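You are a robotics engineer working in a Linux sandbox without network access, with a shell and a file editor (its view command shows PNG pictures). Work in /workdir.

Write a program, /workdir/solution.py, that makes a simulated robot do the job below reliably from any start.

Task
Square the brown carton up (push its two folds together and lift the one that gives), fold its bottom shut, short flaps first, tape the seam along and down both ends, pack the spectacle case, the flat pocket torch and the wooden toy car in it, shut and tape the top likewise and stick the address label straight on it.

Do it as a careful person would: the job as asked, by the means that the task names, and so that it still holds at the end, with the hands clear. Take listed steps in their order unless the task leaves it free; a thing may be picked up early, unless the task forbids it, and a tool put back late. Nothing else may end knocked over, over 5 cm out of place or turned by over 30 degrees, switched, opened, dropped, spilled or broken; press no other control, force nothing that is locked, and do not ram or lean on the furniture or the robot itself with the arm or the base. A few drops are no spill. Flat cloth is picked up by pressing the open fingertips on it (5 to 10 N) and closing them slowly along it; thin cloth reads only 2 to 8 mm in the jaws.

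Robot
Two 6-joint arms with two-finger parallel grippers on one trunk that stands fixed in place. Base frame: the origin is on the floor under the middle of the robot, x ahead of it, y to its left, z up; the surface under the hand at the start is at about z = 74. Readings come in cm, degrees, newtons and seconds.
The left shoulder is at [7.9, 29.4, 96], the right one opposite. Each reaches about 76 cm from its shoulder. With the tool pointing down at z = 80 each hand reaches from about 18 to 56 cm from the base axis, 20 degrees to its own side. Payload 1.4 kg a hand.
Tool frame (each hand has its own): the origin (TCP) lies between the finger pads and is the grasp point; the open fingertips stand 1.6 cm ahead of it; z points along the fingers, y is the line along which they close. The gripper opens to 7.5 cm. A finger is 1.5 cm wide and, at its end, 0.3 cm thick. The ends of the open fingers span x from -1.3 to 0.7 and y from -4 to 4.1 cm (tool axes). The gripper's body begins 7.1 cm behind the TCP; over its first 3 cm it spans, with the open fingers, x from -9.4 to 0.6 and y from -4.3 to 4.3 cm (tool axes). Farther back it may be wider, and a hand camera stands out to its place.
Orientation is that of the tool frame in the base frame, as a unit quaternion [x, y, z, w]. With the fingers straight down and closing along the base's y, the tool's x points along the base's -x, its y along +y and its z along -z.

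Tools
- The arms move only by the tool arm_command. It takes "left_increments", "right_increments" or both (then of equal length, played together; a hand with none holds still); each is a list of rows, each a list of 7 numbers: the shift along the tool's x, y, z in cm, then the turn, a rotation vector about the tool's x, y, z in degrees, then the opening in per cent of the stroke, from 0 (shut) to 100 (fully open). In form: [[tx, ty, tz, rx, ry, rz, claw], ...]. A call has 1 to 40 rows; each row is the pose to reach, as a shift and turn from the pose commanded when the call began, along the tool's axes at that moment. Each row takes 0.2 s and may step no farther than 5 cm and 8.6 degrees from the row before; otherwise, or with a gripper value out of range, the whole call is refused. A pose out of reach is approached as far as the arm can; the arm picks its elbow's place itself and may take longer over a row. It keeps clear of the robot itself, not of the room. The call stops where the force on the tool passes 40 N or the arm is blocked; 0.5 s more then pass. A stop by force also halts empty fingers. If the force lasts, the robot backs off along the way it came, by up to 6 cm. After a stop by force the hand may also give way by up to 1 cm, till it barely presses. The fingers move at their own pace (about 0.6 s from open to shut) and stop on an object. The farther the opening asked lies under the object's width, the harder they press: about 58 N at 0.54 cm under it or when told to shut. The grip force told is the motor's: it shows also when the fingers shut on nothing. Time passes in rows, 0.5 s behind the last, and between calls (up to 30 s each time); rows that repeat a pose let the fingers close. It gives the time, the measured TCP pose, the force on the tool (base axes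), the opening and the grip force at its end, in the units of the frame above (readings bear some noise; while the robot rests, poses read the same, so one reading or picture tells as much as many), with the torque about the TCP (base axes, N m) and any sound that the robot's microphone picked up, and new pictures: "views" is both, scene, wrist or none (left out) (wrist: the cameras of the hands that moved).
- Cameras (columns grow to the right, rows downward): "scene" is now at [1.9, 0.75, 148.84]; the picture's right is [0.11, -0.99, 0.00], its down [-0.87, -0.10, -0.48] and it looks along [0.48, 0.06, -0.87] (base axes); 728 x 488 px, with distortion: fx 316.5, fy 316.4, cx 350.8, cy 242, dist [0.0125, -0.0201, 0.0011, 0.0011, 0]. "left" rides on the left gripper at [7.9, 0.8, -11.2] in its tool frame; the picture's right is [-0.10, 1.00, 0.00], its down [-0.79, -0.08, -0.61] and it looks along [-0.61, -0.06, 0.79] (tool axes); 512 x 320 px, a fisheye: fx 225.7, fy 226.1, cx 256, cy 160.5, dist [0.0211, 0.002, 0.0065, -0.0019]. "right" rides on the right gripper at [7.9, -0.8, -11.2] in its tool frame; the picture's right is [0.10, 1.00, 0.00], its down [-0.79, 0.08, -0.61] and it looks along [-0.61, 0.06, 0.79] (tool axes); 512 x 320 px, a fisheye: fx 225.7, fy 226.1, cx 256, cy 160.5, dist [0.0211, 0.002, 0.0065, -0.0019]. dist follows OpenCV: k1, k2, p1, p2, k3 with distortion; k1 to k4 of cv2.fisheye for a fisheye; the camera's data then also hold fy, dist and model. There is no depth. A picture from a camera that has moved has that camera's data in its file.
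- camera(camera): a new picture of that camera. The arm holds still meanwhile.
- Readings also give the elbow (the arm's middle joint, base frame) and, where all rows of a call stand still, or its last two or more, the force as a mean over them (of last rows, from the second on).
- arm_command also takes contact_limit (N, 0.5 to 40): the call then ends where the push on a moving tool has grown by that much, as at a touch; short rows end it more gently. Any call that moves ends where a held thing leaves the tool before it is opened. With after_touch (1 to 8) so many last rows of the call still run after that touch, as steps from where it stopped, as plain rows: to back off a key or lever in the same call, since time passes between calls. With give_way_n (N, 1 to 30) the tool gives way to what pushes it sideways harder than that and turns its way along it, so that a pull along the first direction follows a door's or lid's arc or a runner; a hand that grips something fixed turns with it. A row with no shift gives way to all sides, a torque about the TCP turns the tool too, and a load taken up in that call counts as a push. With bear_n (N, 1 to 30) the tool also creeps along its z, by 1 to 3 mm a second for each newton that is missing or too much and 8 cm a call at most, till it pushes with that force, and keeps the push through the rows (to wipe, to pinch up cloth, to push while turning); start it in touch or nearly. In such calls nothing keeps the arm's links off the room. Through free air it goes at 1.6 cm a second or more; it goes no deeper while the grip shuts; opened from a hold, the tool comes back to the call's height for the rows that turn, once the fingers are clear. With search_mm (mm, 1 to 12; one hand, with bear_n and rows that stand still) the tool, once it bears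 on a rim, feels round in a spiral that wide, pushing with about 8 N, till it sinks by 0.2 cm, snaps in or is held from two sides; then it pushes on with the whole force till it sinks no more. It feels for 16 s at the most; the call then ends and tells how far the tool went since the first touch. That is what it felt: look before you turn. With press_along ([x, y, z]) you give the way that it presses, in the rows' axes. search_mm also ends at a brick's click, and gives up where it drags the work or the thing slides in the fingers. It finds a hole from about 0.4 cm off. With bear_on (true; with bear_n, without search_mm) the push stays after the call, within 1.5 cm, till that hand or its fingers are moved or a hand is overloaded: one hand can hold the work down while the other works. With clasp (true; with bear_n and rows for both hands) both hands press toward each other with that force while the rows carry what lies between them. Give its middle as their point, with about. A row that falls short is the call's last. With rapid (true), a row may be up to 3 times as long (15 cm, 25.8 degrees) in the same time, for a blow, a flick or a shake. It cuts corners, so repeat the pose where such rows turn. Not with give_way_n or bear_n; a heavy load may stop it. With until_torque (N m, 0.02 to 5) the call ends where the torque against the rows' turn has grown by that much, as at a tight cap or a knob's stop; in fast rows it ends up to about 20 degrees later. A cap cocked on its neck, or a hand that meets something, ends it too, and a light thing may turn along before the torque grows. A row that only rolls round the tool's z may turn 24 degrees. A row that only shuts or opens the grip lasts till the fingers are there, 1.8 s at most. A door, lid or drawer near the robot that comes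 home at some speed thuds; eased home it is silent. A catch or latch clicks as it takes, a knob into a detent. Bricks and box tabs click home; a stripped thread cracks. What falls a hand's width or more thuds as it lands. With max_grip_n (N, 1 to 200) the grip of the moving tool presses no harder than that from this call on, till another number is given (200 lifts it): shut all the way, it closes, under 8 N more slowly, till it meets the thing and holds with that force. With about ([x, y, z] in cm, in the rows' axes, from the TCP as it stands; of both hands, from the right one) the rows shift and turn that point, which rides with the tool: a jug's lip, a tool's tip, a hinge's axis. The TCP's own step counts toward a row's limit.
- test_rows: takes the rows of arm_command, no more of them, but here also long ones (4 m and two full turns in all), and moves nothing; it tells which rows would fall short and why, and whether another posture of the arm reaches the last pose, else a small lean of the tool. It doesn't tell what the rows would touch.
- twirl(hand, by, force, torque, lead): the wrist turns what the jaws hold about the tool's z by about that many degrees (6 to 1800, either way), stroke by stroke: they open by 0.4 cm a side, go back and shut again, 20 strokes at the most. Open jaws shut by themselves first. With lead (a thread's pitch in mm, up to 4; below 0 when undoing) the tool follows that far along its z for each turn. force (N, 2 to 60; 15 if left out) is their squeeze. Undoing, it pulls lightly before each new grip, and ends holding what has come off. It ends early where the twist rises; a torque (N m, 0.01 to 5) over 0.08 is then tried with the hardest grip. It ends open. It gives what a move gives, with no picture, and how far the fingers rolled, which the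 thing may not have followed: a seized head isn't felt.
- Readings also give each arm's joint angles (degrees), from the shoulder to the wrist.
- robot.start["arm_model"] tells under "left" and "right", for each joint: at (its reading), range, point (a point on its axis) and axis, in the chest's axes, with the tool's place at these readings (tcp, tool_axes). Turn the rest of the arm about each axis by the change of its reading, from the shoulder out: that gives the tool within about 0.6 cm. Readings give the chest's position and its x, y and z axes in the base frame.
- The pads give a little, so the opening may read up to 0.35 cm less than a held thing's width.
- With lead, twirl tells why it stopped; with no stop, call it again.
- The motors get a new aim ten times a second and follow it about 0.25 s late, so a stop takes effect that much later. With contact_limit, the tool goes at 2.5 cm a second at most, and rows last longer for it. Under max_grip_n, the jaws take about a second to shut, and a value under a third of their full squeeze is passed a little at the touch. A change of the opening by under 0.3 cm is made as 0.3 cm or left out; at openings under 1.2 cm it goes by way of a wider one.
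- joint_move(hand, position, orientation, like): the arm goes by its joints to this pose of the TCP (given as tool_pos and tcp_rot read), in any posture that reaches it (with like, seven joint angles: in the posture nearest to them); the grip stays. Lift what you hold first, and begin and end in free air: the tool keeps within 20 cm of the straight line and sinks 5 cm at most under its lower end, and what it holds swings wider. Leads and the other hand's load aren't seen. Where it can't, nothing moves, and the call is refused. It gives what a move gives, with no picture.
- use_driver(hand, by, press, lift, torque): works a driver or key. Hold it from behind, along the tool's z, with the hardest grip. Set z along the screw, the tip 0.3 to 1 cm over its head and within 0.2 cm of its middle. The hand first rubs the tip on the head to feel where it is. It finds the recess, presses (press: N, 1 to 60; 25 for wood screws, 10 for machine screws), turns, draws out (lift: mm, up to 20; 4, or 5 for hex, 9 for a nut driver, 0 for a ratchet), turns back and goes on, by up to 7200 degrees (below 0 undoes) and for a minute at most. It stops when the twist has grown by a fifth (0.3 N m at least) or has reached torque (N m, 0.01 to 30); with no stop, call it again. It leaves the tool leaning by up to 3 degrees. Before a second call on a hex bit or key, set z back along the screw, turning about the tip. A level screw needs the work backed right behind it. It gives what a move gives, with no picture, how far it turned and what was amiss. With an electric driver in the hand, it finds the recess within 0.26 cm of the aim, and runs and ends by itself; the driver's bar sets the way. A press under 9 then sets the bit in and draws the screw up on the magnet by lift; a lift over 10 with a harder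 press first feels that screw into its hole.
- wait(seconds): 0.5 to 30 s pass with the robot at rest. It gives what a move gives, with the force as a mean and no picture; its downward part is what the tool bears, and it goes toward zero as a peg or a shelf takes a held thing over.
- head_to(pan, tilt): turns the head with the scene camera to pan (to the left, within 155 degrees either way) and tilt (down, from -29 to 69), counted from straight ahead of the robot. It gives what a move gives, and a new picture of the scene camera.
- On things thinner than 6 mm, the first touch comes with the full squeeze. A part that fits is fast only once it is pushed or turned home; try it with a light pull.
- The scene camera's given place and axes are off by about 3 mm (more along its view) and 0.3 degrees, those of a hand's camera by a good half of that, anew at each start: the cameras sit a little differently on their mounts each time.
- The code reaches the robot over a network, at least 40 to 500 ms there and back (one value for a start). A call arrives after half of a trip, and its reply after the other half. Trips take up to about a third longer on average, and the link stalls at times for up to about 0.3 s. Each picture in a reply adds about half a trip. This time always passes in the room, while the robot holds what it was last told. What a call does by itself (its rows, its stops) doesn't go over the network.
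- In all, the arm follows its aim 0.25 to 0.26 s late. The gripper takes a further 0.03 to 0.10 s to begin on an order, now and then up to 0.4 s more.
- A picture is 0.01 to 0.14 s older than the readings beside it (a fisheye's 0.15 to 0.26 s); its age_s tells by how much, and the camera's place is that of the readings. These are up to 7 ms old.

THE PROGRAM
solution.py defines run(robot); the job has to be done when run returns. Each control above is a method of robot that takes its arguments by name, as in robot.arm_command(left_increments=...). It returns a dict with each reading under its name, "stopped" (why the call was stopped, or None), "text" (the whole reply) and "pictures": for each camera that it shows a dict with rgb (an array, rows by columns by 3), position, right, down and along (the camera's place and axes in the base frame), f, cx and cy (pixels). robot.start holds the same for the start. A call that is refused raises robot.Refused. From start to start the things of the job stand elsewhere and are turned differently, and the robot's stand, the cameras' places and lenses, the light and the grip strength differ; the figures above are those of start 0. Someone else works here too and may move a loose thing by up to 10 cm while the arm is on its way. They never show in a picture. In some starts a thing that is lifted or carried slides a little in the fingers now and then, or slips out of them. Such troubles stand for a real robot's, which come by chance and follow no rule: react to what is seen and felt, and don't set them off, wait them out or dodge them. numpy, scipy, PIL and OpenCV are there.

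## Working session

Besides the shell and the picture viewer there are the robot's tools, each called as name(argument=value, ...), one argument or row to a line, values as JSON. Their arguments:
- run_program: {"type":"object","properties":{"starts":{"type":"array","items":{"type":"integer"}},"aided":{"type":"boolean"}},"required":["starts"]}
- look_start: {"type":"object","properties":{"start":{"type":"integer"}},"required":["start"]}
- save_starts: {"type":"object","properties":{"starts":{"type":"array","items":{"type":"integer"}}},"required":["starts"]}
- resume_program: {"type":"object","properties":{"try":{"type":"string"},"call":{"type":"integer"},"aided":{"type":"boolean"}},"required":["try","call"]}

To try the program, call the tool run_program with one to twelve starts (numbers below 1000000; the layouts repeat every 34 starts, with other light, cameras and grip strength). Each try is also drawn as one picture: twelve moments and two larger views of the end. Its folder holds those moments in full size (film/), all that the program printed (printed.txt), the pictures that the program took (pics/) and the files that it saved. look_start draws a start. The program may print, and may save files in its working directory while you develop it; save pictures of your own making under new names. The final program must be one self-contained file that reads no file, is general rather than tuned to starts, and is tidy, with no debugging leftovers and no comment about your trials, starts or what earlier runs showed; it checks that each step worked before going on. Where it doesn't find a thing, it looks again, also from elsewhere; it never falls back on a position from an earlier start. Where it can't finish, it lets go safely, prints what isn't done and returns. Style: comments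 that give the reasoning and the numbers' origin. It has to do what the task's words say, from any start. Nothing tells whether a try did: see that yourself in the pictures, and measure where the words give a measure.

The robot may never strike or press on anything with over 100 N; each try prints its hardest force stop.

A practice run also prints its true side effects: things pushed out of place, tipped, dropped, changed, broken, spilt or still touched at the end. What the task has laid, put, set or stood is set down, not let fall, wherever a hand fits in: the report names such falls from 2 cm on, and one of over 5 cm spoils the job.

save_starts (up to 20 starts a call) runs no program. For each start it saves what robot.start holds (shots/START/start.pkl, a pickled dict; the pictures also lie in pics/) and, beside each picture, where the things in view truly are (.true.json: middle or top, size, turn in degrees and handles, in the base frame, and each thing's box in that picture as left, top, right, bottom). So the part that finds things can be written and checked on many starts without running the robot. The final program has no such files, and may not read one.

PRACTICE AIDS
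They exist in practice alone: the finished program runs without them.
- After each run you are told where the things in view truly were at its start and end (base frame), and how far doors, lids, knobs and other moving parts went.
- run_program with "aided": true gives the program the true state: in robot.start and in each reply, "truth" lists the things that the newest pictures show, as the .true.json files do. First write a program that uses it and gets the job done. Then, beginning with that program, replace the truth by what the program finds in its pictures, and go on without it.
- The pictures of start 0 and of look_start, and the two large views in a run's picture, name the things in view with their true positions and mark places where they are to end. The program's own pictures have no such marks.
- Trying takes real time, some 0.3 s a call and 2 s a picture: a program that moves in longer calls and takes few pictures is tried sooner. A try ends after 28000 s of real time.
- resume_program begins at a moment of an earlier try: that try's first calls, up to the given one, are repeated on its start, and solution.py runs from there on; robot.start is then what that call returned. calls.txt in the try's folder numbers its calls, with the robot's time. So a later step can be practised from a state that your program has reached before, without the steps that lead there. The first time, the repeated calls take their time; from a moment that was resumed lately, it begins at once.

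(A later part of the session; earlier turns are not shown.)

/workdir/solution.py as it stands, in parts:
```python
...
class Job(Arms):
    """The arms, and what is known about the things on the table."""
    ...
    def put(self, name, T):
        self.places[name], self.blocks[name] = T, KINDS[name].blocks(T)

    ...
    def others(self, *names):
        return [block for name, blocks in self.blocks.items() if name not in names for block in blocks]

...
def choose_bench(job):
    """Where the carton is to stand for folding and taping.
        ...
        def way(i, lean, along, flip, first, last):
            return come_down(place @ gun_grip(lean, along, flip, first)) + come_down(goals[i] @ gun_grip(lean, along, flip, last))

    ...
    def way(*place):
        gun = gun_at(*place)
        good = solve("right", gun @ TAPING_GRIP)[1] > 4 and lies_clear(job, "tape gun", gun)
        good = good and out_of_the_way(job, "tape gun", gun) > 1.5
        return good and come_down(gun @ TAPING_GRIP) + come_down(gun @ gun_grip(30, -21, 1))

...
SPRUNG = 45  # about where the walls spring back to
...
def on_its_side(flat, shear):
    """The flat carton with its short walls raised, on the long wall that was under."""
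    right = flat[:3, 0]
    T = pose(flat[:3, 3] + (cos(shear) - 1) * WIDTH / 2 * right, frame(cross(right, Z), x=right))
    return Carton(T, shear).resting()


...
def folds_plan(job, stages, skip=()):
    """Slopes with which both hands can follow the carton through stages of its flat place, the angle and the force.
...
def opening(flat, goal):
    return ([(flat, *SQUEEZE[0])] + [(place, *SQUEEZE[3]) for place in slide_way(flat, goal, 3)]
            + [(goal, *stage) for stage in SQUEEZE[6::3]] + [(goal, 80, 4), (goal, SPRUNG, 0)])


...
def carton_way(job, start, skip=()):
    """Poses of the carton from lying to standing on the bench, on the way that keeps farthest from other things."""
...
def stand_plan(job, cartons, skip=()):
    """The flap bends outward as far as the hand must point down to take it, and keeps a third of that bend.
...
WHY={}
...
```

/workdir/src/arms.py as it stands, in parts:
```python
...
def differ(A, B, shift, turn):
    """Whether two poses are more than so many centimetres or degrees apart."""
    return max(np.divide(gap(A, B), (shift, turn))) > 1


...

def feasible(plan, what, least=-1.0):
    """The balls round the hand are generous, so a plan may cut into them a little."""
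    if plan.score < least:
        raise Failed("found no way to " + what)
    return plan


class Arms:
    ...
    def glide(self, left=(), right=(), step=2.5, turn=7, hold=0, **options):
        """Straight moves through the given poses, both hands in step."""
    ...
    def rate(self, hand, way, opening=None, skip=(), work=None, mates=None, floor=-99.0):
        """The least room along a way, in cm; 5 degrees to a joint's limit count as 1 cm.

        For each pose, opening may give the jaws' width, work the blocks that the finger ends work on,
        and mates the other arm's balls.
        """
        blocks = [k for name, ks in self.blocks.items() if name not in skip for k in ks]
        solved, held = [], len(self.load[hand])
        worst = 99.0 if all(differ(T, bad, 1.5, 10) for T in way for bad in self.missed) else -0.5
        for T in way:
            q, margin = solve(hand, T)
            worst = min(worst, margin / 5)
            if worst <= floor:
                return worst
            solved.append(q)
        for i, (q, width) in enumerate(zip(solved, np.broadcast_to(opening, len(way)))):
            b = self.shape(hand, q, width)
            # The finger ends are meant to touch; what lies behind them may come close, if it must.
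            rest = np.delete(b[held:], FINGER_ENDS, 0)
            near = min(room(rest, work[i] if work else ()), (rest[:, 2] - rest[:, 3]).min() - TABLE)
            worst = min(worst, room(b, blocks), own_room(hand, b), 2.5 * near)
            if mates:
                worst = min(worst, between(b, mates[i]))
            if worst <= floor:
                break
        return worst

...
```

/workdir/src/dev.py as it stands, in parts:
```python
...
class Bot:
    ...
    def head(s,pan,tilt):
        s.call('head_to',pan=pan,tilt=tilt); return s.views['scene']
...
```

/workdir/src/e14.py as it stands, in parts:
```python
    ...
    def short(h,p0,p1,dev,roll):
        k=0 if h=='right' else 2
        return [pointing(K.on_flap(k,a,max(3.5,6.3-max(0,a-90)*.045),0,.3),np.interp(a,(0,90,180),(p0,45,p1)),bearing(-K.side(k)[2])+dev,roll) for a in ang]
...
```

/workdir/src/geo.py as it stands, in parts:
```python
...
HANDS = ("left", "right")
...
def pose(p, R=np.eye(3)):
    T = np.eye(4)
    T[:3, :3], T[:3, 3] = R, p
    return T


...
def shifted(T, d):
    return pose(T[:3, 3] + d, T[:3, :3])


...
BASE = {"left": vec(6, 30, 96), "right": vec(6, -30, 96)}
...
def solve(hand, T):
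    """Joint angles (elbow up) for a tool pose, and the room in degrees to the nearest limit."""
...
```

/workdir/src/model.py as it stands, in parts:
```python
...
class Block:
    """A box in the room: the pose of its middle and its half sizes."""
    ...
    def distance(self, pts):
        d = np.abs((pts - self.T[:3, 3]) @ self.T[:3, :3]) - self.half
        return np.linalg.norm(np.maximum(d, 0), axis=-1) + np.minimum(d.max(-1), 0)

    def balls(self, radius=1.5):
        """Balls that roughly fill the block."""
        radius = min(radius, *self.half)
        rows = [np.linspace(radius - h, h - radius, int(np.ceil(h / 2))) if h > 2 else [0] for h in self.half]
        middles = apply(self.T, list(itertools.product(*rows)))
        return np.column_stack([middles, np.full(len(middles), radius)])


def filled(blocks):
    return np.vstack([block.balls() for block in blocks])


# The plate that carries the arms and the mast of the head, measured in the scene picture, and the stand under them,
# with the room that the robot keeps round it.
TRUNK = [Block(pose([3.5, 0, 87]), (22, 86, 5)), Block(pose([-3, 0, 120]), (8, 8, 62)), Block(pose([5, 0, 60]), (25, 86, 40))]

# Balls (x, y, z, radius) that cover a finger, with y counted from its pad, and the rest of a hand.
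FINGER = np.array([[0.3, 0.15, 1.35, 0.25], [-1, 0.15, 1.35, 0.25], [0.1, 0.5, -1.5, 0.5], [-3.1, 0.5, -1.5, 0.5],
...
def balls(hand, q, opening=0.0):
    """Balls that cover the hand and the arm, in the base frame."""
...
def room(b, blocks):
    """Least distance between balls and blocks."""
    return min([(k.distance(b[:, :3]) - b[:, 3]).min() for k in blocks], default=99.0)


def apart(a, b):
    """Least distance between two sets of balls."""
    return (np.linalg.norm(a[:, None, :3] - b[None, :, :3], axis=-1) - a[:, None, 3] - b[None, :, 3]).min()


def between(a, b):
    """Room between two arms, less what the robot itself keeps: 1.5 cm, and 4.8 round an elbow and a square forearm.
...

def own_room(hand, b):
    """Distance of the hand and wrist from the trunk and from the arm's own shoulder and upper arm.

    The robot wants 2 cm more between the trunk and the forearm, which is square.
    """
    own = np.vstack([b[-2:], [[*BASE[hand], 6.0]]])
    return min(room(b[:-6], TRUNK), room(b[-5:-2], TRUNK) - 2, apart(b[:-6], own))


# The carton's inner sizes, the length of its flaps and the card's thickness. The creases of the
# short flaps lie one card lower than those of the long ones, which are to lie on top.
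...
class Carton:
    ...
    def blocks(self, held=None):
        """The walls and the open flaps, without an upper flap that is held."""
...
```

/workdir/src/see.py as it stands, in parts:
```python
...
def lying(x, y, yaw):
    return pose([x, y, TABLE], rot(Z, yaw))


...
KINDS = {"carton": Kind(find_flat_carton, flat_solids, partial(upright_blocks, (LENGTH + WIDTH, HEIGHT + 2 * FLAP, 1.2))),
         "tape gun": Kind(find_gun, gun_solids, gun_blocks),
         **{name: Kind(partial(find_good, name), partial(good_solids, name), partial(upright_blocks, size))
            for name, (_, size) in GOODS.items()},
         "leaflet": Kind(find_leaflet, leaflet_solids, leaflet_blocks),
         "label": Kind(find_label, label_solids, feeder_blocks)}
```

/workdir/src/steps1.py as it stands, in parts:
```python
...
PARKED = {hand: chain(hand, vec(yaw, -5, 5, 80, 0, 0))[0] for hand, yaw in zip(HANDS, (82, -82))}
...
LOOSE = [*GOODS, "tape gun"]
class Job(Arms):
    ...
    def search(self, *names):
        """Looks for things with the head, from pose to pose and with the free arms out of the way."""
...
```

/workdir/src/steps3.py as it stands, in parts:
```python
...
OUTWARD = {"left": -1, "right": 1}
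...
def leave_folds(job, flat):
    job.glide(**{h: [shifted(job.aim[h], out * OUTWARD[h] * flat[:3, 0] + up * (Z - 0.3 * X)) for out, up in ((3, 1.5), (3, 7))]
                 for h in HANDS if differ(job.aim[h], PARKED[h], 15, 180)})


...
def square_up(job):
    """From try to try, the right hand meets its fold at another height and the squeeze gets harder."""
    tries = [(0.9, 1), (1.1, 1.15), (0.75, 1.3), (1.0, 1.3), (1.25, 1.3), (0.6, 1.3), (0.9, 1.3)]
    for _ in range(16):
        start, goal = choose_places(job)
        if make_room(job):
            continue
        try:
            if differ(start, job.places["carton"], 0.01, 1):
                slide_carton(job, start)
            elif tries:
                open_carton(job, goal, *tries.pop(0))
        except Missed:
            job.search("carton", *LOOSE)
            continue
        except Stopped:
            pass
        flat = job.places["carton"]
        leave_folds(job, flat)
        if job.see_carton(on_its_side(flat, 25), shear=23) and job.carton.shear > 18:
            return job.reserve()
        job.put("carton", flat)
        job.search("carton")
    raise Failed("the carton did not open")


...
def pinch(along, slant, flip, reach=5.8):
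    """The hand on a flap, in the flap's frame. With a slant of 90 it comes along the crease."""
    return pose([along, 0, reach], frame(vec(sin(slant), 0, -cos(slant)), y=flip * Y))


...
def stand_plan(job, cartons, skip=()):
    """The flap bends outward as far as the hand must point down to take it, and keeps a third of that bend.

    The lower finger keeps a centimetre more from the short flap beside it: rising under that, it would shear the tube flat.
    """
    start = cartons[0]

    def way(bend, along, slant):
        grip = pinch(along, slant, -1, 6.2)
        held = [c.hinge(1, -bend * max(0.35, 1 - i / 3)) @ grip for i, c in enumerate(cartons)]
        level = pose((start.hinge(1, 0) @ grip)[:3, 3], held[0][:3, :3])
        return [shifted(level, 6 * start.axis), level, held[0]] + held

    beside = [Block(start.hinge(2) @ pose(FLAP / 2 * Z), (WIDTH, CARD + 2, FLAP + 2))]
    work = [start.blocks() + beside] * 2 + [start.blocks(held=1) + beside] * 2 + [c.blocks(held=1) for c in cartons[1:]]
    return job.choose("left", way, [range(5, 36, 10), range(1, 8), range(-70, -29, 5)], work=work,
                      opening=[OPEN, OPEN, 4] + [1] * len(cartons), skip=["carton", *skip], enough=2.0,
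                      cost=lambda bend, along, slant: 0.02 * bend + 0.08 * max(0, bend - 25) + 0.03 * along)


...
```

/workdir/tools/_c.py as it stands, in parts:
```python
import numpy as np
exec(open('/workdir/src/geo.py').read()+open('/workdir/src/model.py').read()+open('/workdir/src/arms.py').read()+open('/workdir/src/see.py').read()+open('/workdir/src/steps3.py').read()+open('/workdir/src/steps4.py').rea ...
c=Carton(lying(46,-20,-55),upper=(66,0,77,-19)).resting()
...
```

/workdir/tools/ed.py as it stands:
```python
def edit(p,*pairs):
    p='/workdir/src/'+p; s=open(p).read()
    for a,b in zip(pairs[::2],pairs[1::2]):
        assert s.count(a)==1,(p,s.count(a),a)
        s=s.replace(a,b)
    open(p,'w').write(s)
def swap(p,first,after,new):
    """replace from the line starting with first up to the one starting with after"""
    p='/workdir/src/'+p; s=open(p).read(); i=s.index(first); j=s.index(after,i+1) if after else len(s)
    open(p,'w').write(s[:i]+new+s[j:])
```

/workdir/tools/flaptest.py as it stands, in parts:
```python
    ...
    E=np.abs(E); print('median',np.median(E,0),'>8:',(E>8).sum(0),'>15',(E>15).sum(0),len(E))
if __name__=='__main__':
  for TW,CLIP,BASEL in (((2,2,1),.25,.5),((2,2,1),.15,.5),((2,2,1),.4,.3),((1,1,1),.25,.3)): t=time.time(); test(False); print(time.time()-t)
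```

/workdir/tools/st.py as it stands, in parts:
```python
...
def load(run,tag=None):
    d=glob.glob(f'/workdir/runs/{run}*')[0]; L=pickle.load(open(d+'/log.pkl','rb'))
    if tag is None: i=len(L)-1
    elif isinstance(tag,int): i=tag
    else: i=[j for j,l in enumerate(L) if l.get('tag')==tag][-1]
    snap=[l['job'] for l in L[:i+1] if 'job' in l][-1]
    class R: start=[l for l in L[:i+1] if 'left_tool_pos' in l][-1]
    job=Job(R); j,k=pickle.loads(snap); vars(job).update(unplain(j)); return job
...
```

View /tmp/m.png

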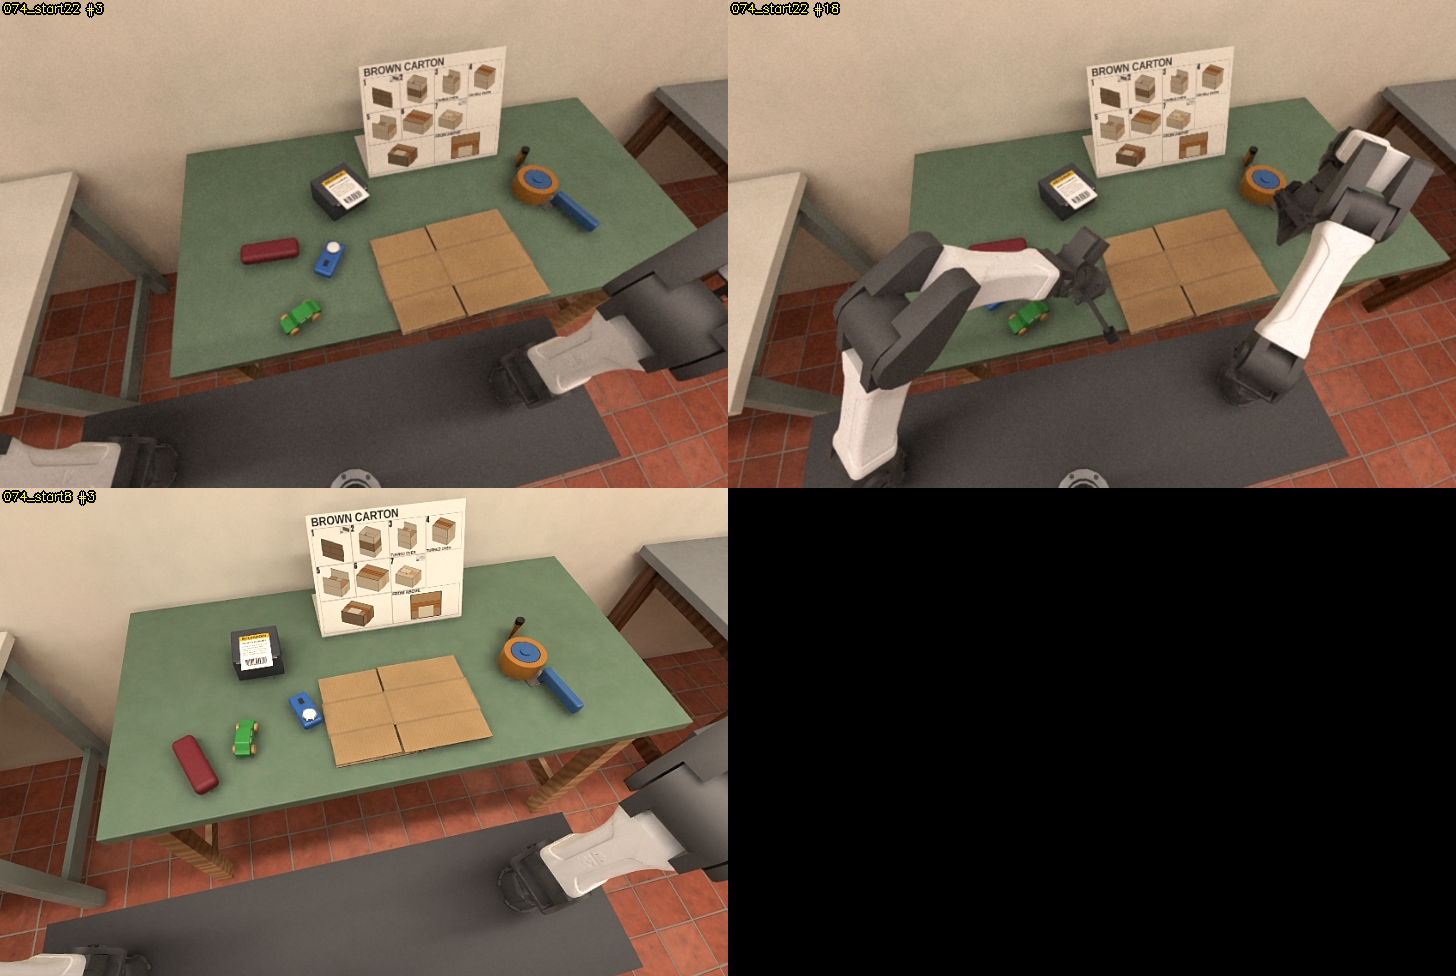

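```bash
cd /workdir && ./build e40 >/dev/null; cat tools/dry.py | cut -c1-250; cat > /tmp/own.py <<'E'
exec(open('/workdir/tools/st.py').read())
import os,re
seen=set()
for d in sorted(glob.glob('/workdir/runs/0[4-7]*')):
    if not os.path.exists(d+'/log.pkl'): continue
    for i,l in enumerate(pickle.load(open(d+'/log.pkl','rb'))):
        for m in re.finditer(r"(left|right) hand out of reach[^\n]*?would meet the robot's body",l.get('text','')):
            h=m.group(1); T=pose(l[h+'_tool_pos'],Rot.from_quat(l[h+'_tcp_rot']).as_matrix()); b=balls(h,solve(h,T)[0],l[h+'_grip_width'])
            ds=[k.distance(b[:-2,:3])-b[:-2,3] for k in TRUNK]; k=int(np.argmin([x.min() for x in ds])); j=ds[k].argmin(); key=(os.path.basename(d),k,j)
            if key not in seen: seen.add(key); print(key,i,h,T[:3,3],'d %.1f'%ds[k][j],b[j],'own %.1f'%own_room(h,b))
E
./py /tmp/own.py
```

```text
# offline run of solution.py with a perfect robot and perception: ./py tools/dry.py [-v] layouts...
import sys,pickle,glob,os,copy,time,io,contextlib,numpy as np
from scipy.spatial.transform import Rotation as Rot
F=pickle.load(open('/workdir/view/found.pkl','rb')); src=open('/workdir/solution.py').read()
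st0=pickle.load(open(glob.glob('/workdir/runs/040_start0/log.pkl')[0],'rb'))[0]
NAMES={'carton':'brown carton','tape gun':'blue tape gun','leaflet':'carton leaflet','label':'address label'}
def one(n):
    g={}; exec(src,g); g['DRY']=True; g['VERBOSE']='-vv' in sys.argv
    class R:
        class Refused(Exception): pass
        def __init__(s): s.s={k:v for k,v in st0.items() if k not in('pictures','truth')}; s.s['text']=''; s.s['stopped']=None; s.start=dict(s.s); s.calls=0
        def arm_command(s,**k):
            job=g['JOB'][0]; s.calls+=1
            for h in('left','right'):
                rows=k.get(h+'_increments')
                if rows:
                    r=rows[-1]; T=job.aim[h]@g['pose'](r[:3],g['from_rotvec'](r[3:6])); m=len(rows); last=np.eye(4)
                    for row in rows:
                        M=g['pose'](row[:3],g['from_rotvec'](row[3:6])); d,a=g['gap'](last,M); last=M; assert d<=5 and a<=8.6,(d,a)
                    s.s[h+'_tool_pos']=list(T[:3,3]); s.s[h+'_tcp_rot']=list(Rot.from_matrix(T[:3,:3]).as_quat())
                    f=sys._getframe(); w=.3
                    while f:
                        if f.f_code.co_name=='take': w=sum(f.f_locals['widths'])/2
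                        f=f.f_back
                    s.s[h+'_grip_width']=r[6]*.075 if r[6] else (s.s[h+'_grip_width'] if len(job.load[h]) else w)
            s.s['t']+=m*.2+.8; return dict(s.s)
        def __getattr__(s,n): return lambda **k:dict(s.s)
    J=g['Job']; slid=[]; _sl=g['slide_carton']
    g['slide_carton']=lambda job,goal:(_sl(job,goal),slid.append(goal))
    def look(s,*a,**k): s.outline=F[n]['outline']; s.robot.calls+=1
    def find(s,name,sight):
        if name not in s.places: s.put(name,slid[-1] if name=='carton' and slid else F[n][NAMES.get(name,name)])
        return True
    def see_carton(s,guess,*a,**k):
        if k.get('shear')==23:
            if not opened: return None
            guess=g['on_its_side'](s.places['carton'],46)
        s.put_carton(guess); return guess
    opened=[]; _oc=g['open_carton']; g['open_carton']=lambda job,goal,*a:(opened.append((job.places['carton'],goal)),_oc(job,goal,*a))
    J.look,J.find,J.see_carton=look,find,see_carton
    if 'dry_patch' in g: g['dry_patch']()
    r=R(); out=io.StringIO(); t=time.time()
    with contextlib.redirect_stdout(out): g['run'](r)
    lines=out.getvalue().split('\n')
    if not any(a.startswith('-v') for a in sys.argv):
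        lim=float(os.environ.get('LIM',0.3))
        lines=[l for l in lines if l.startswith(('FAILED','  !!')) or l.startswith('  plan') and float(l.split()[1])<lim]
    b=g['JOB'][0].bench
    return f"{n}: t{r.s['t']:.0f} calls {r.calls} cpu {time.time()-t:.0f} bench {b[0,3]:.0f} {b[1,3]:.0f} {g['bearing'](b[:3,0]):.0f} moves {out.getvalue().count('== moved')}"+''.join(f" slid {T[0,3]:.0f} {T[1,3]:.0f} {g['bearing'](T[:3,0]):.0f}" for
os.chdir('/tmp')
ns=[int(a) for a in sys.argv[1:] if a[0]!='-'] or range(34)
from multiprocessing import Pool
import re,collections
agg=collections.OrderedDict(); heads=[]
with Pool(2) as p:
    for n,o in zip(ns,p.imap(one,ns)):
        if any(a.startswith('-v') for a in sys.argv): print(o,flush=True); continue
        L=o.split('\n'); heads.append(re.sub(r' calls \d+| bench| t\d+','',L[0]))
        for l in L[1:]:
            l=l.strip()
            if l.startswith('plan'): w=l.split(); key=' '.join(w[2:]).split(' (')[0]+' '+' '.join(re.findall(r'[lr] [a-zA-Z0-9/ =-]+@\d+',l.split(')')[-1])); key=re.sub(r'=-?\d+','',key); v=w[1]
            elif l.startswith('!!'): w=l.split(); key='margin '+w[3]+' '+w[-1]; v=w[4]
            else: key=l.split(" ['")[0][:90]+' '+l.split(" ['")[-1][-50:]; v=''
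            agg.setdefault(key,[]).append(f'{n}:{v}' if v else str(n))
if '-h' in sys.argv: print(' | '.join(heads))
for k,v in agg.items(): print(k,'=>',' '.join(v[:8]),f'(+{len(v)-8})' if len(v)>8 else '')
('066_start3', 0, np.int64(46)) 33 left [ 35.7 -27.3  85.9] d 1.6 [19.2 -5.  93.3  4.5] own -0.4
('072_start22', 2, np.int64(40)) 19 left [ 32.3 -13.2  79.2] d -1.2 [ 18.  -12.8  81.    2.4] own -1.2
('074_start22', 0, np.int64(40)) 19 left [ 29.8 -13.2  78.6] d 1.4 [ 18.3 -11.   87.    2.4] own 1.4
```

```bash
cd /workdir && cat > /tmp/ed1.py <<'E'
exec(open('/workdir/tools/ed.py').read())
swap('model.py','# The plate that carries the arms','# Balls (x, y, z, radius)','''# The stand with the plate that carries the arms, and the mast of the head. They are measured in the scene picture;
# the robot keeps another 1.8 cm round the stand.
TRUNK = [Block(pose([4.3, 0, 71.3]), (24, 86, 40)), Block(pose([-3, 0, 120]), (8, 8, 62))]

''')
swap('model.py','def own_room','# The carton\'s inner sizes','''def own_room(hand, b):
    """Distance of the hand and forearm from the trunk, and of the hand from the arm's own shoulder and upper arm."""
    own = np.vstack([b[-2:], [[*BASE[hand], 6.0]]])
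    return min(room(b[:-2], TRUNK), apart(b[:-6], own))


''')
edit('arms.py','''            worst = min(worst, margin / 5)
''','''            worst = min(worst, strictly(margin / 5))
''','''room(b, blocks), own_room(hand, b), 2.5 * near)''','''room(b, blocks), strictly(own_room(hand, b)), 2.5 * near)''',
'''worst = min(worst, between(b, mates[i]))''','''worst = min(worst, strictly(between(b, mates[i])))''',
'''def feasible(plan''','''def strictly(free):
    """A lack of room counts fourfold where the robot itself would stop short."""
    return min(free, 4 * free)


def feasible(plan''')
edit('steps3.py','''    job.glide(**{h: [shifted(job.aim[h], out * OUTWARD[h] * flat[:3, 0] + up * (Z - 0.3 * X)) for out, up in ((3, 1.5), (3, 7))]
                 for h in HANDS if differ(job.aim[h], PARKED[h], 15, 180)})''','''    job.glide(**{h: [shifted(job.aim[h], out * OUTWARD[h] * flat[:3, 0] + up * (Z - 0.3 * X)) for out, up in ((3, 1.5), (3, 7))]
                 for h in HANDS})''','''        except Missed:
            job.search("carton", *LOOSE)
            continue
''','''            else:
                break
        except Missed:
            job.search("carton", *LOOSE)
            continue
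''')
E
./py /tmp/ed1.py; ./build e40 >/dev/null; time LIM=0 ./py tools/dry.py 2>&1 | cut -c1-200
```

```text
hold the carton for the tape l mate@3 => 0:-0.6 1:-0.6 2:-0.6 3:-0.6 4:-0.6 5:-0.6 6:-0.6 7:-0.6 (+20)
FAILED Failed("the roller did not get to the carton's edge") ape_seam:2095', '<lambda>:2506', 'draw_tape:2065'] => 0 1 2 3 4 5 6 7 (+22)
reach the carton's folds l label@1 r reach@0 => 2:-0.6 
reach the carton's folds l label@7 r own@5 => 6:-1.2 9:-1.6 31:-3.3 
stand the carton up l own@0 => 9:-0.6 33:-0.6 
reach the carton's folds l own@0 r own@5 => 12:-1.1 
stand the carton up l work6/ball23@11 => 12:-3.8 
FAILED Failed('found no way to stand the carton up') stand_up:1707'] => 12 22 
reach the carton's folds l label@7 r q3@0 => 22:-0.7 33:-2.4 
stand the carton up l work11/ball23@2 => 22:-3.1 
reach the carton's folds l own@0 r q3@0 => 23:-0.6 
reach the carton's folds l label@7 r reach@0 => 25:-3.9 27:-0.1 
FAILED Failed("found no way to reach the carton's folds") quare_up:1588', '<lambda>:39', 'open_carton:1520'] => 25 31 
move the flat pocket torch  => 32:-1.0 
hold the carton for the tape l mate@4 => 33:-0.2 
real	8m55.535s
user	17m16.253s
sys	0m0.311s
```

```bash
cd /workdir && cat src/e46.py src/e40.py; ./build e46 >/dev/null; time ./py tools/dry.py -v 12 22 25 31 33 6 2>&1 | grep -v "^==\|^ *$" | cut -c1-200; ./py - <<'E'
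import pickle,numpy as np
F=pickle.load(open('/workdir/view/found.pkl','rb'))
def p(T): return '(%3.0f,%3.0f,%4.0f)'%(T[0,3],T[1,3],np.degrees(np.arctan2(T[1,0],T[0,0])))
for n in range(34):
    f=F[n]; G=f['blue tape gun']; h=G@[-21,3.2,0,1]; r=h[:2]-[6,-30]
    print(n,'carton',p(f['brown carton']),'label',p(f['address label']),'leaf',p(f['carton leaflet']),'handle (%.0f,%.0f) r%.0f across %.0f'%(h[0],h[1],np.hypot(*r),np.degrees(np.arctan2(G[1,0],G[0,0])-np.arctan2(r[1],r[0]))),'edge %.0f'%f['outline'][:,0,0].min())
E
```

```text
def main(job):
    job.search(*KINDS); job.bench=choose_bench(job); mark('survey')
    square_up(job); job.park('right'); stand_up(job); set_square(job)
def main(job):
    KEEP['label']=1
    job.search(*KINDS); job.bench=choose_bench(job); mark('survey')
    square_up(job); job.park('right'); stand_up(job); set_square(job); ready_gun(job)
    shut_end(job); tape_seam(job); turn_over(job)
    pack(job)
    shut_end(job); tape_seam(job); stick_label(job); return_gun(job); mark('done')
12: t99 calls 58 cpu 10 bench 38 -26 -63 moves 1 open 37 -21 -73 -> 38 -10 -119
   == survey #2 t8 cpu0
   plan 1.7 move the flat pocket torch () left [55. 24.]
   == moved flat pocket torch #14 t32 cpu5
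   plan -1.1 reach the carton's folds ((20, 20, 0, 0), (20, 0, 0, 0)) l own@0=-0.1 r own@5=0.4
   == square_up #53 t96 cpu10
   plan -3.8 stand the carton up (35, 7, -70) l work6/ball23@11=-0.8
   FAILED Failed('found no way to stand the carton up') ['stand_up:1707']
22: t103 calls 55 cpu 27 bench 43 -24 -59 moves 1 open 35 -35 -85 -> 38 -30 -119
   == survey #2 t8 cpu0
   plan 1.5 move the flat pocket torch () right [37. 12.]
   == moved flat pocket torch #14 t41 cpu14
   plan -0.7 reach the carton's folds ((28, 40, 0, 0), (20, 0, 0, 0)) l label@7=-0.1 r q3=80@0=1.5
   == square_up #50 t100 cpu27
   plan -3.1 stand the carton up (15, 7, -70) l work11/ball23@2=-2.6
   FAILED Failed('found no way to stand the carton up') ['stand_up:1707']
25: t58 calls 33 cpu 36 bench 42 -25 -60 moves 2 open 34 -37 -73 -> 44 -26 -100
   == survey #2 t8 cpu11
   plan 1.8 move the flat pocket torch () right [31.  3.]
   == moved flat pocket torch #14 t33 cpu28
   plan 1.6 move the wooden toy car () left [25. 18.]
   == moved wooden toy car #26 t58 cpu29
   plan -3.9 reach the carton's folds ((36, 0, 0, 0), (20, 30, 0, 0)) l label@7=-2.4 r reach@0=3.0
   FAILED Failed("found no way to reach the carton's folds") ['square_up:1588', '<lambda>:39', 'open_carton:1520']
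31: t33 calls 18 cpu 46 bench 44 -24 -58 moves 1 open 39 -21 -83 -> 41 -10 -119
   == survey #2 t8 cpu28
   plan 1.5 move the flat pocket torch () left [43. 24.]
   == moved flat pocket torch #14 t33 cpu50
   plan -3.3 reach the carton's folds ((28, 30, 0, 3), (20, 0, 0, 3)) l label@7=-2.5 r own@5=0.8
   FAILED Failed("found no way to reach the carton's folds") ['square_up:1588', '<lambda>:39', 'open_carton:1520']
33: t194 calls 98 cpu 42 bench 43 -24 -59 moves 3 open 34 -28 -84 -> 41 -14 -119
   == survey #2 t8 cpu47
   plan 1.9 move the flat pocket torch () right [28.  9.]
   == moved flat pocket torch #14 t37 cpu67
   plan 1.4 move the wooden toy car () right [25. 21.]
   == moved wooden toy car #26 t65 cpu67
   plan 1.7 lay the tape gun ready (36, -70, 10) r q5=106@0=2.2
   plan 1.5 move the tape gun (0, 20, -21, 1, 0, 0) r reach@2=4.7
   == moved tape gun #37 t85 cpu68
   plan -2.4 reach the carton's folds ((28, 30, 0, 0), (28, 0, 0, 0)) l label@7=-1.9 r q3=77@0=2.0
   == square_up #74 t146 cpu87
   plan -0.6 stand the carton up (35, 7, -55) l own@0=1.1
   == stand_up #80 t166 cpu87
   plan 0.8 take the near flap (6, 30, 1) r q3=80@0=1.4
   == set_square #91 t194 cpu88
6: t136 calls 69 cpu 34 bench 46 -23 -57 moves 1 open 36 -26 -94 -> 41 -30 -119
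   == survey #2 t8 cpu73
   plan 1.9 move the wooden toy car () left [28. 12.]
   == moved wooden toy car #14 t33 cpu89
   plan -1.2 reach the carton's folds ((20, 50, 0, 3), (36, 0, 0, 3)) l label@7=0.2 r own@5=2.0
   == square_up #49 t89 cpu105
   plan -0.0 stand the carton up (25, 6, -65) l work6/ball23@8=0.7
   == stand_up #55 t108 cpu106
   plan 0.8 take the near flap (6, 30, 1) r q3=80@0=1.4
   == set_square #66 t136 cpu107
0 carton ( 37,-20, -89) label ( 56, 13,   0) leaf ( 76,-26,   0) handle (34,-59) r41 across 57 edge 18
1 carton ( 51,-17, -83) label ( 67,  8,  26) leaf ( 79,-22,   1) handle (40,-59) r45 across 64 edge 22
2 carton ( 54,-26, -89) label ( 53,  5,  -4) leaf ( 83,-31,  -0) handle (36,-56) r39 across 53 edge 22
3 carton ( 47,-25, -89) label ( 66,  8,  -0) leaf ( 86,-31,  -0) handle (44,-64) r51 across 53 edge 27
4 carton ( 38,-29, -88) label ( 58,  6, -28) leaf ( 79,-39,  -3) handle (38,-60) r44 across 69 edge 22
5 carton ( 52,-24, -86) label ( 73,  9,  -2) leaf ( 82,-33,  -7) handle (52,-66) r58 across 36 edge 32
6 carton ( 36,-26, -94) label ( 59, -6,  -5) leaf ( 80,-42,   5) handle (42,-75) r58 across 74 edge 23
7 carton ( 51,-21, -59) label ( 68, 10,  27) leaf ( 87,-24, -10) handle (51,-60) r54 across 38 edge 32
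8 carton ( 52,-25, -89) label ( 71,  8,   0) leaf ( 91,-31,  -0) handle (49,-64) r55 across 49 edge 32
9 carton ( 35,-18, -88) label ( 60, 12,   7) leaf ( 71,-21,  -7) handle (44,-54) r44 across 33 edge 17
10 carton ( 50,-27,-111) label ( 69, 15,   6) leaf ( 82,-20,   9) handle (55,-65) r60 across 61 edge 32
11 carton ( 50,-26,-108) label ( 72, 15,  22) leaf ( 85,-25, -13) handle (55,-60) r57 across 19 edge 32
12 carton ( 37,-21, -73) label ( 63,  6,  13) leaf ( 66,-31,   0) handle (33,-65) r44 across 46 edge 18
13 carton ( 52,-31, -86) label ( 66,  3,  -0) leaf ( 86,-36,   0) handle (44,-69) r55 across 57 edge 27
14 carton ( 50,-21, -96) label ( 68, 26,  17) leaf ( 88,-15,  13) handle (51,-52) r50 across 22 edge 33
15 carton ( 38,-31,-109) label ( 66, -6,  18) leaf ( 79,-40,  -2) handle (39,-73) r54 across 58 edge 22
16 carton ( 53,-31,-102) label ( 75, -6,   1) leaf ( 90,-38,   0) handle (47,-62) r52 across 60 edge 31
17 carton ( 40,-22, -73) label ( 53, 26, -37) leaf ( 79,-14,  -5) handle (36,-56) r40 across 52 edge 21
18 carton ( 54,-24, -79) label ( 75,  9, -30) leaf ( 91,-25,  -6) handle (52,-61) r56 across 64 edge 33
19 carton ( 45,-17, -63) label ( 63, 18, -22) leaf ( 77,-16,  -6) handle (43,-49) r42 across 19 edge 22
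20 carton ( 50,-18, -67) label ( 68, 22,   8) leaf ( 83,-18, -10) handle (46,-56) r48 across 45 edge 27
21 carton ( 41,-19,-129) label ( 56, 21,  -5) leaf ( 77,-29,  -1) handle (35,-57) r40 across 64 edge 18
22 carton ( 35,-35, -86) label ( 60,-12,  27) leaf ( 80,-42,   1) handle (45,-72) r57 across 66 edge 22
23 carton ( 40,-36, -84) label ( 63, -3, -14) leaf ( 86,-26,  -2) handle (52,-69) r60 across 76 edge 27
24 carton ( 52,-25, -89) label ( 72,  8,   0) leaf ( 91,-31,  -0) handle (49,-64) r55 across 48 edge 32
25 carton ( 34,-37, -73) label ( 59,  4, -18) leaf ( 70,-38, -18) handle (45,-75) r60 across 55 edge 18
26 carton ( 47,-31, -74) label ( 66, -4,  -6) leaf ( 86,-37,   2) handle (50,-64) r55 across 52 edge 27
27 carton ( 46,-24, -83) label ( 67,  1, -12) leaf ( 84,-35,   9) handle (46,-67) r55 across 39 edge 27
28 carton ( 37,-17, -82) label ( 52,  8,  11) leaf ( 75,-22,  -3) handle (44,-57) r47 across 36 edge 22
29 carton ( 46,-23, -70) label ( 64, 16,  26) leaf ( 81,-16,  -6) handle (41,-59) r46 across 69 edge 23
30 carton ( 36,-32, -96) label ( 57,  8,  -0) leaf ( 76,-31,   0) handle (35,-65) r45 across 61 edge 18
31 carton ( 40,-21, -83) label ( 53, 15, -20) leaf ( 73,-26,   6) handle (37,-64) r46 across 69 edge 17
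32 carton ( 52,-31, -87) label ( 75,  1,   9) leaf ( 90,-31,  -1) handle (54,-66) r60 across 61 edge 32
33 carton ( 35,-28, -84) label ( 59,  9,   2) leaf ( 73,-21,  -5) handle (38,-56) r42 across 32 edge 18
real	1m47.516s
user	3m14.813s
sys	0m0.167s
```

```bash
cd /workdir && cat > /tmp/tab.py <<'E'
import sys,pickle,glob,numpy as np,time
F=pickle.load(open('/workdir/view/found.pkl','rb')); exec(open('/workdir/solution.py').read())
st0=pickle.load(open('/workdir/runs/040_start0/log.pkl','rb'))[0]
NAMES={'carton':'brown carton','tape gun':'blue tape gun','leaflet':'carton leaflet','label':'address label'}
def setup(n):
    class R: start=dict(st0)
    job=Job(R); job.outline=F[n]['outline']
    for k in KINDS: job.put(k,F[n][NAMES.get(k,k)])
    job.bench=choose_bench(job); return job
def one(n):
    job=setup(n); flat=job.places['carton']; fixed=job.others('carton',*LOOSE); out=[]; t=time.time()
    for p in itertools.product((38,41,44,47,50),range(-30,-9,4),range(-120,-69,10)):
        T=lying(*p)
        if room(filled(KINDS['carton'].blocks(T)),fixed)<1.5: continue
        s=stand_plan(job,carton_way(job,on_its_side(T,SPRUNG),LOOSE),LOOSE)
        o=folds_plan(job,opening(T,T),LOOSE) if s.score>-2.5 else None
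        out.append((min(s.score,o.score if o else -9),p,s.score,WHY[id(s.way)][1] if s.way else '',o and round(o.score,1),o and o.way and [WHY[id(w)][1] for w in o.way.values()]))
    out.sort(key=lambda e:-e[0])
    return f'{n}: {len(out)} places {time.time()-t:.0f}s\n'+'\n'.join('   %s stand %.1f %s open %s %s'%e[1:] for e in out[:5])
if __name__=='__main__':
    from multiprocessing import Pool
    with Pool(2) as p:
        for o in p.imap(one,[int(a) for a in sys.argv[1:]]): print(o)
E
time ./py /tmp/tab.py 31 25 22 12 | cut -c1-170; grep -n "def leaflet_blocks" -A6 src/see.py; grep -n "def feeder_blocks" -A6 src/see.py; sed -n 76,169p src/model.py
```

```text
31: 71 places 20s
   (41, -10, -120) stand -0.7 l work6/ball23@11=1.0 open -3.7 ['l label@1=-3.1', 'r own@1=1.7']
   (38, -30, -120) stand -3.3 l work11/ball23@2=-2.6 open None None
   (38, -26, -120) stand -3.6 l work11/ball23@2=-1.7 open None None
   (38, -22, -120) stand -4.1 l work6/ball23@7=-0.8 open None None
   (38, -18, -120) stand -4.1 l work6/ball23@10=-0.8 open None None
25: 51 places 15s
   (41, -30, -120) stand -0.0 l work6/ball23@8=0.7 open 0.8 ['l label@1=1.7', 'r own@3=4.1']
   (44, -30, -110) stand -0.4 l own@0=1.3 open 0.1 ['l label@7=1.0', 'r q3=65@6=4.5']
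   (44, -22, -110) stand -0.7 l own@0=1.0 open -1.0 ['l label@7=0.1', 'r own@0=5.0']
   (44, -26, -110) stand -0.6 l own@0=1.1 open -1.1 ['l label@1=-0.0', 'r q3=60@8=5.6']
   (41, -26, -120) stand -0.1 l own@0=0.6 open -1.5 ['l label@7=-1.0', 'r own@1=2.1']
22: 41 places 12s
   (38, -30, -120) stand -3.3 l work11/ball23@2=-2.6 open None None
   (47, -30, -70) stand -7.3 l own@0=-1.4 open None None
   (44, -22, -70) stand -9.8 l own@0=-2.1 open None None
   (44, -26, -70) stand -10.4 l reach@9=-2.2 open None None
   (44, -30, -70) stand -10.5 l own@0=-2.2 open None None
12: 12 places 4s
   (38, -10, -120) stand -4.1 l work6/ball23@11=-0.8 open None None
   (38, -10, -110) stand -16.0 l own@0=-3.6 open None None
   (38, -22, -100) stand -20.5 l own@0=-4.7 open None None
   (38, -18, -100) stand -20.5 l own@0=-4.7 open None None
   (38, -10, -100) stand -20.5 l own@0=-4.7 open None None
227:def leaflet_blocks(T):
228-    return [Block(T @ pose((p + RIDGE) / 2, frame(RIDGE - p, y=Y)), (0.6, LEAFLET, np.linalg.norm(RIDGE - p)))
229-            for p in (FOOT, BACK)]
230-
231-
232-def find_leaflet(sight, allowed):
233-    own = (sight.mask("grey") & (sight.light > 0.1) | sight.mask("card", "tape")) & allowed
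200:def feeder_blocks(label):
201-    return [Block(label @ pose([2.6, 0, -FEEDER[2] / 2]), FEEDER), Block(label, (*LABEL, 0.2))]
202-
203-
204-def find_label(sight, allowed):
205-    z = TABLE + FEEDER[2]
206-    white = sight.mask("grey") & (sight.light > 0.15) & allowed
    """Distance of the hand and forearm from the trunk, and of the hand from the arm's own shoulder and upper arm."""
    own = np.vstack([b[-2:], [[*BASE[hand], 6.0]]])
    return min(room(b[:-2], TRUNK), apart(b[:-6], own))


# The carton's inner sizes, the length of its flaps and the card's thickness. The creases of the
# short flaps lie one card lower than those of the long ones, which are to lie on top.
LENGTH, WIDTH, HEIGHT, FLAP, CARD = 22.0, 16.0, 10.1, 8.0, 0.35


class Carton:
    """The carton: x runs along the seam and z toward the end that is worked on.

    Its sides are counted round z from +x on, so that 0 and 2 are the short ones. The flaps' angles
    are 0 when open and 90 when shut; None stands for an end that is taped or of no interest.
    """

    def __init__(self, T, shear=90, upper=(0, 0, 0, 0), lower=(0, 0, 0, 0)):
        self.T, self.shear, self.upper, self.lower = T, shear, upper, lower
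        self.middle, self.seam, self.axis = T[:3, 3], T[:3, 0], T[:3, 2]
        self.across = rot(self.axis, shear) @ self.seam

    def but(self, **changes):
        return Carton(**{**dict(T=self.T, shear=self.shear, upper=self.upper, lower=self.lower), **changes})

    def side(self, k):
        """Middle of a wall's inner face, the way along it, the way out of it, and its length."""
        sign = 1 if k < 2 else -1
        if k % 2:
            p, along, length = self.across * WIDTH / 2, -self.seam, LENGTH
        else:
            p, along, length = self.seam * LENGTH / 2, self.across, WIDTH
        return self.middle + sign * p, sign * along, sign * cross(along, self.axis), length

    def flap(self, k, angle, end=1):
        """Middle of a flap's crease, the way from there to its edge, and the way out of its outer face."""
        p, _, out, _ = self.side(k)
        up = end * self.axis
        crease = p + up * (HEIGHT / 2 - (0 if k % 2 else 0.4))
        return crease, up * cos(angle) - out * sin(angle), out * cos(angle) + up * sin(angle)

    def hinge(self, k, angle=None):
        """The frame of an upper flap: x runs along its crease, z from there toward its edge."""
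        crease, edge, face = self.flap(k, self.upper[k] if angle is None else angle)
        return pose(crease + CARD / 2 * face, frame(edge, x=self.side(k)[1]))

    def folded(self, k, angle):
        return self.but(upper=(*self.upper[:k], angle, *self.upper[k + 1:]))

    def on_flap(self, k, angle, reach, along=0.0, above=0.0):
        """A point on or above the outer face of an upper flap."""
        crease, edge, face = self.flap(k, angle)
        return crease + reach * edge + along * self.side(k)[1] + (CARD + above) * face

    def blocks(self, held=None):
        """The walls and the open flaps, without an upper flap that is held."""
        found = []
        for k in range(4):
            p, along, out, length = self.side(k)
            found.append(Block(pose(p + out * CARD / 2, frame(out, x=along)), (length, HEIGHT, CARD)))
            for end, angles in ((1, self.upper), (-1, self.lower)):
                if angles is not None and (end, k) != (1, held):
                    crease, edge, face = self.flap(k, angles[k], end)
                    middle = crease + edge * FLAP / 2 + face * CARD / 2
                    found.append(Block(pose(middle, frame(face, x=along)), (length, FLAP, CARD)))
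        return found

    def panels(self):
        """The corners of each wall, open flap and shut end."""
        found = []
        for k in range(4):
            p, along, out, length = self.side(k)
            ends = np.outer((-1, 1), along * length / 2)
            found.append(np.vstack([p + out * CARD + ends + e * self.axis * HEIGHT / 2 for e in (1, -1)]))
            for end, angles in ((1, self.upper), (-1, self.lower)):
                if angles is not None:
                    crease, edge, face = self.flap(k, angles[k], end)
                    found.append(np.vstack([crease + face * CARD + ends * 0.97 + r * edge for r in (0, FLAP)]))
        walls = np.vstack(found[::len(found) // 4])
        for end, angles in ((1, self.upper), (-1, self.lower)):
            if angles is None:
                found.append(walls[end * (walls - self.middle) @ self.axis > 0] + end * CARD * self.axis)
        return found

    def moved(self, shift=0 * Z, yaw=0.0):
        return self.but(T=shifted(turned(self.T, Z, yaw, self.middle), shift))

    def resting(self, above=0.0):
        """The same carton with its lowest point on the table, or so far above it."""
        return self.moved((TABLE + above - np.vstack(self.panels())[:, 2].min()) * Z)

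    def hull(self):
        """Solid blocks round the body and round the flaps of each end, for moves through free air."""
        found = [Block(self.T, (LENGTH + 2 * CARD + WIDTH * abs(cos(self.shear)), WIDTH + 2 * CARD, HEIGHT))]
real	0m27.479s
user	0m50.773s
sys	0m0.086s
```

```bash
cd /workdir && cat > /tmp/ed1.py <<'E'
exec(open('/workdir/tools/ed.py').read())
edit('steps3.py','''    def way(bend, along, slant):
        grip = pinch(along, slant, -1, 6.2)''','''    def way(bend, along, slant, reach):
        grip = pinch(along, slant, -1, reach)''','shifted(level, 6 * start.axis)','shifted(level, (10.8 - reach) * start.axis)',
'[range(5, 36, 10), range(1, 8), range(-70, -29, 5)]','[range(5, 36, 10), range(1, 8), range(-75, -29, 5), (6.2, 7)]',
'cost=lambda bend, along, slant: 0.02 * bend + 0.08 * max(0, bend - 25) + 0.03 * along)','cost=lambda bend, along, slant, reach: 0.02 * bend + 0.08 * max(0, bend - 25) + 0.03 * along + reach - 6.2)')
E
./py /tmp/ed1.py; ./build e46 >/dev/null; sed -i 's/(38,41,44,47,50),range(-30,-9,4),range(-120,-69,10)/(35,38,41,44,47,50),range(-34,-5,4),range(-130,-69,10)/' /tmp/tab.py; time ./py /tmp/tab.py 31 25 22 12 33 9| cut -c1-170
```

```text
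31: 144 places 74s
   (38, -34, -130) stand 1.0 l work11/ball23@2=1.7 open 0.5 ['l table@7=1.9', 'r own@3=1.4']
   (35, -34, -130) stand -1.0 l work6/ball23@11=-0.3 open 0.8 ['l table@7=1.9', 'r own@3=2.1']
   (38, -34, -120) stand -1.0 l work6/ball23@10=-0.3 open 1.4 ['l reach@7=3.7', 'r q3=60@6=5.5']
   (38, -30, -120) stand -1.0 l work6/ball23@9=-0.3 open 1.6 ['l reach@7=2.8', 'r own@3=2.2']
   (41, -34, -110) stand -1.2 l work11/ball23@2=0.3 open 1.6 ['l reach@2=3.8', 'r q3=69@6=3.7']
25: 119 places 65s
   (38, -34, -130) stand 1.0 l work11/ball23@2=1.7 open 0.5 ['l table@7=1.9', 'r own@3=1.4']
   (41, -30, -120) stand 0.5 l own@0=2.0 open 0.8 ['l label@1=1.7', 'r own@3=4.1']
   (44, -30, -110) stand 0.2 l work6/ball23@10=1.9 open 0.1 ['l label@7=1.0', 'r q3=65@6=4.5']
   (44, -22, -110) stand 0.0 l own@0=1.7 open -1.0 ['l label@7=0.1', 'r own@0=5.0']
   (38, -30, -120) stand -1.0 l work6/ball23@6=-0.3 open 1.5 ['l label@1=1.9', 'r own@3=2.2']
22: 117 places 59s
   (41, -34, -120) stand 0.6 l own@0=1.3 open -1.0 ['l label@7=0.1', 'r own@3=4.7']
   (35, -34, -130) stand -1.0 l work6/ball23@9=-0.3 open -0.2 ['l label@7=1.1', 'r own@3=1.4']
   (38, -30, -120) stand -1.0 l work6/ball23@11=-0.3 open 1.0 ['l label@7=2.0', 'r own@3=1.7']
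   (38, -34, -120) stand -1.0 l work6/ball23@10=-0.3 open 0.5 ['l table@7=1.9', 'r own@3=4.3']
   (41, -34, -110) stand -1.2 l work11/ball23@2=0.3 open 1.1 ['l label@7=2.3', 'r q3=66@6=4.3']
12: 54 places 28s
   (38, -10, -120) stand -1.7 l work6/ball23@10=0.1 open -5.3 ['l label@7=1.9', 'r own@1=-1.3']
   (35, -6, -130) stand -2.8 l work11/ball23@2=-0.8 open None None
   (35, -6, -120) stand -8.4 l work11/ball23@2=-2.2 open None None
   (35, -14, -120) stand -9.0 l own@0=-1.8 open None None
   (35, -10, -120) stand -9.0 l own@0=-1.8 open None None
33: 144 places 75s
   (35, -34, -130) stand -1.0 l work6/ball23@9=-0.3 open 0.8 ['l table@7=1.9', 'r own@3=2.1']
   (38, -34, -120) stand -1.0 l work6/ball23@10=-0.3 open 1.4 ['l reach@7=3.7', 'r q3=60@6=5.5']
   (38, -30, -120) stand -1.0 l work6/ball23@9=-0.3 open 1.6 ['l reach@7=2.8', 'r own@3=2.2']
   (41, -26, -110) stand -1.2 l work11/ball23@2=0.3 open 1.2 ['l label@7=1.9', 'r q3=58@6=5.9']
   (41, -34, -110) stand -1.2 l work11/ball23@2=0.3 open 1.6 ['l reach@2=3.8', 'r q3=69@6=3.7']
9: 138 places 76s
   (38, -30, -120) stand -1.0 l work6/ball23@9=-0.3 open 1.6 ['l reach@7=2.8', 'r own@3=2.2']
   (38, -34, -120) stand -1.0 l work6/ball23@9=-0.3 open 1.4 ['l reach@7=3.7', 'r q3=60@6=5.5']
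   (35, -34, -130) stand -1.0 l work6/ball23@9=-0.3 open 0.8 ['l table@7=1.9', 'r own@3=2.1']
   (41, -26, -110) stand -1.2 l work11/ball23@2=0.3 open 1.7 ['l label@1=2.5', 'r q3=58@6=5.9']
   (41, -30, -110) stand -1.2 l work11/ball23@2=0.3 open 1.7 ['l reach@2=2.6', 'r q3=63@6=4.9']
real	3m20.609s
user	6m15.751s
sys	0m0.102s
```

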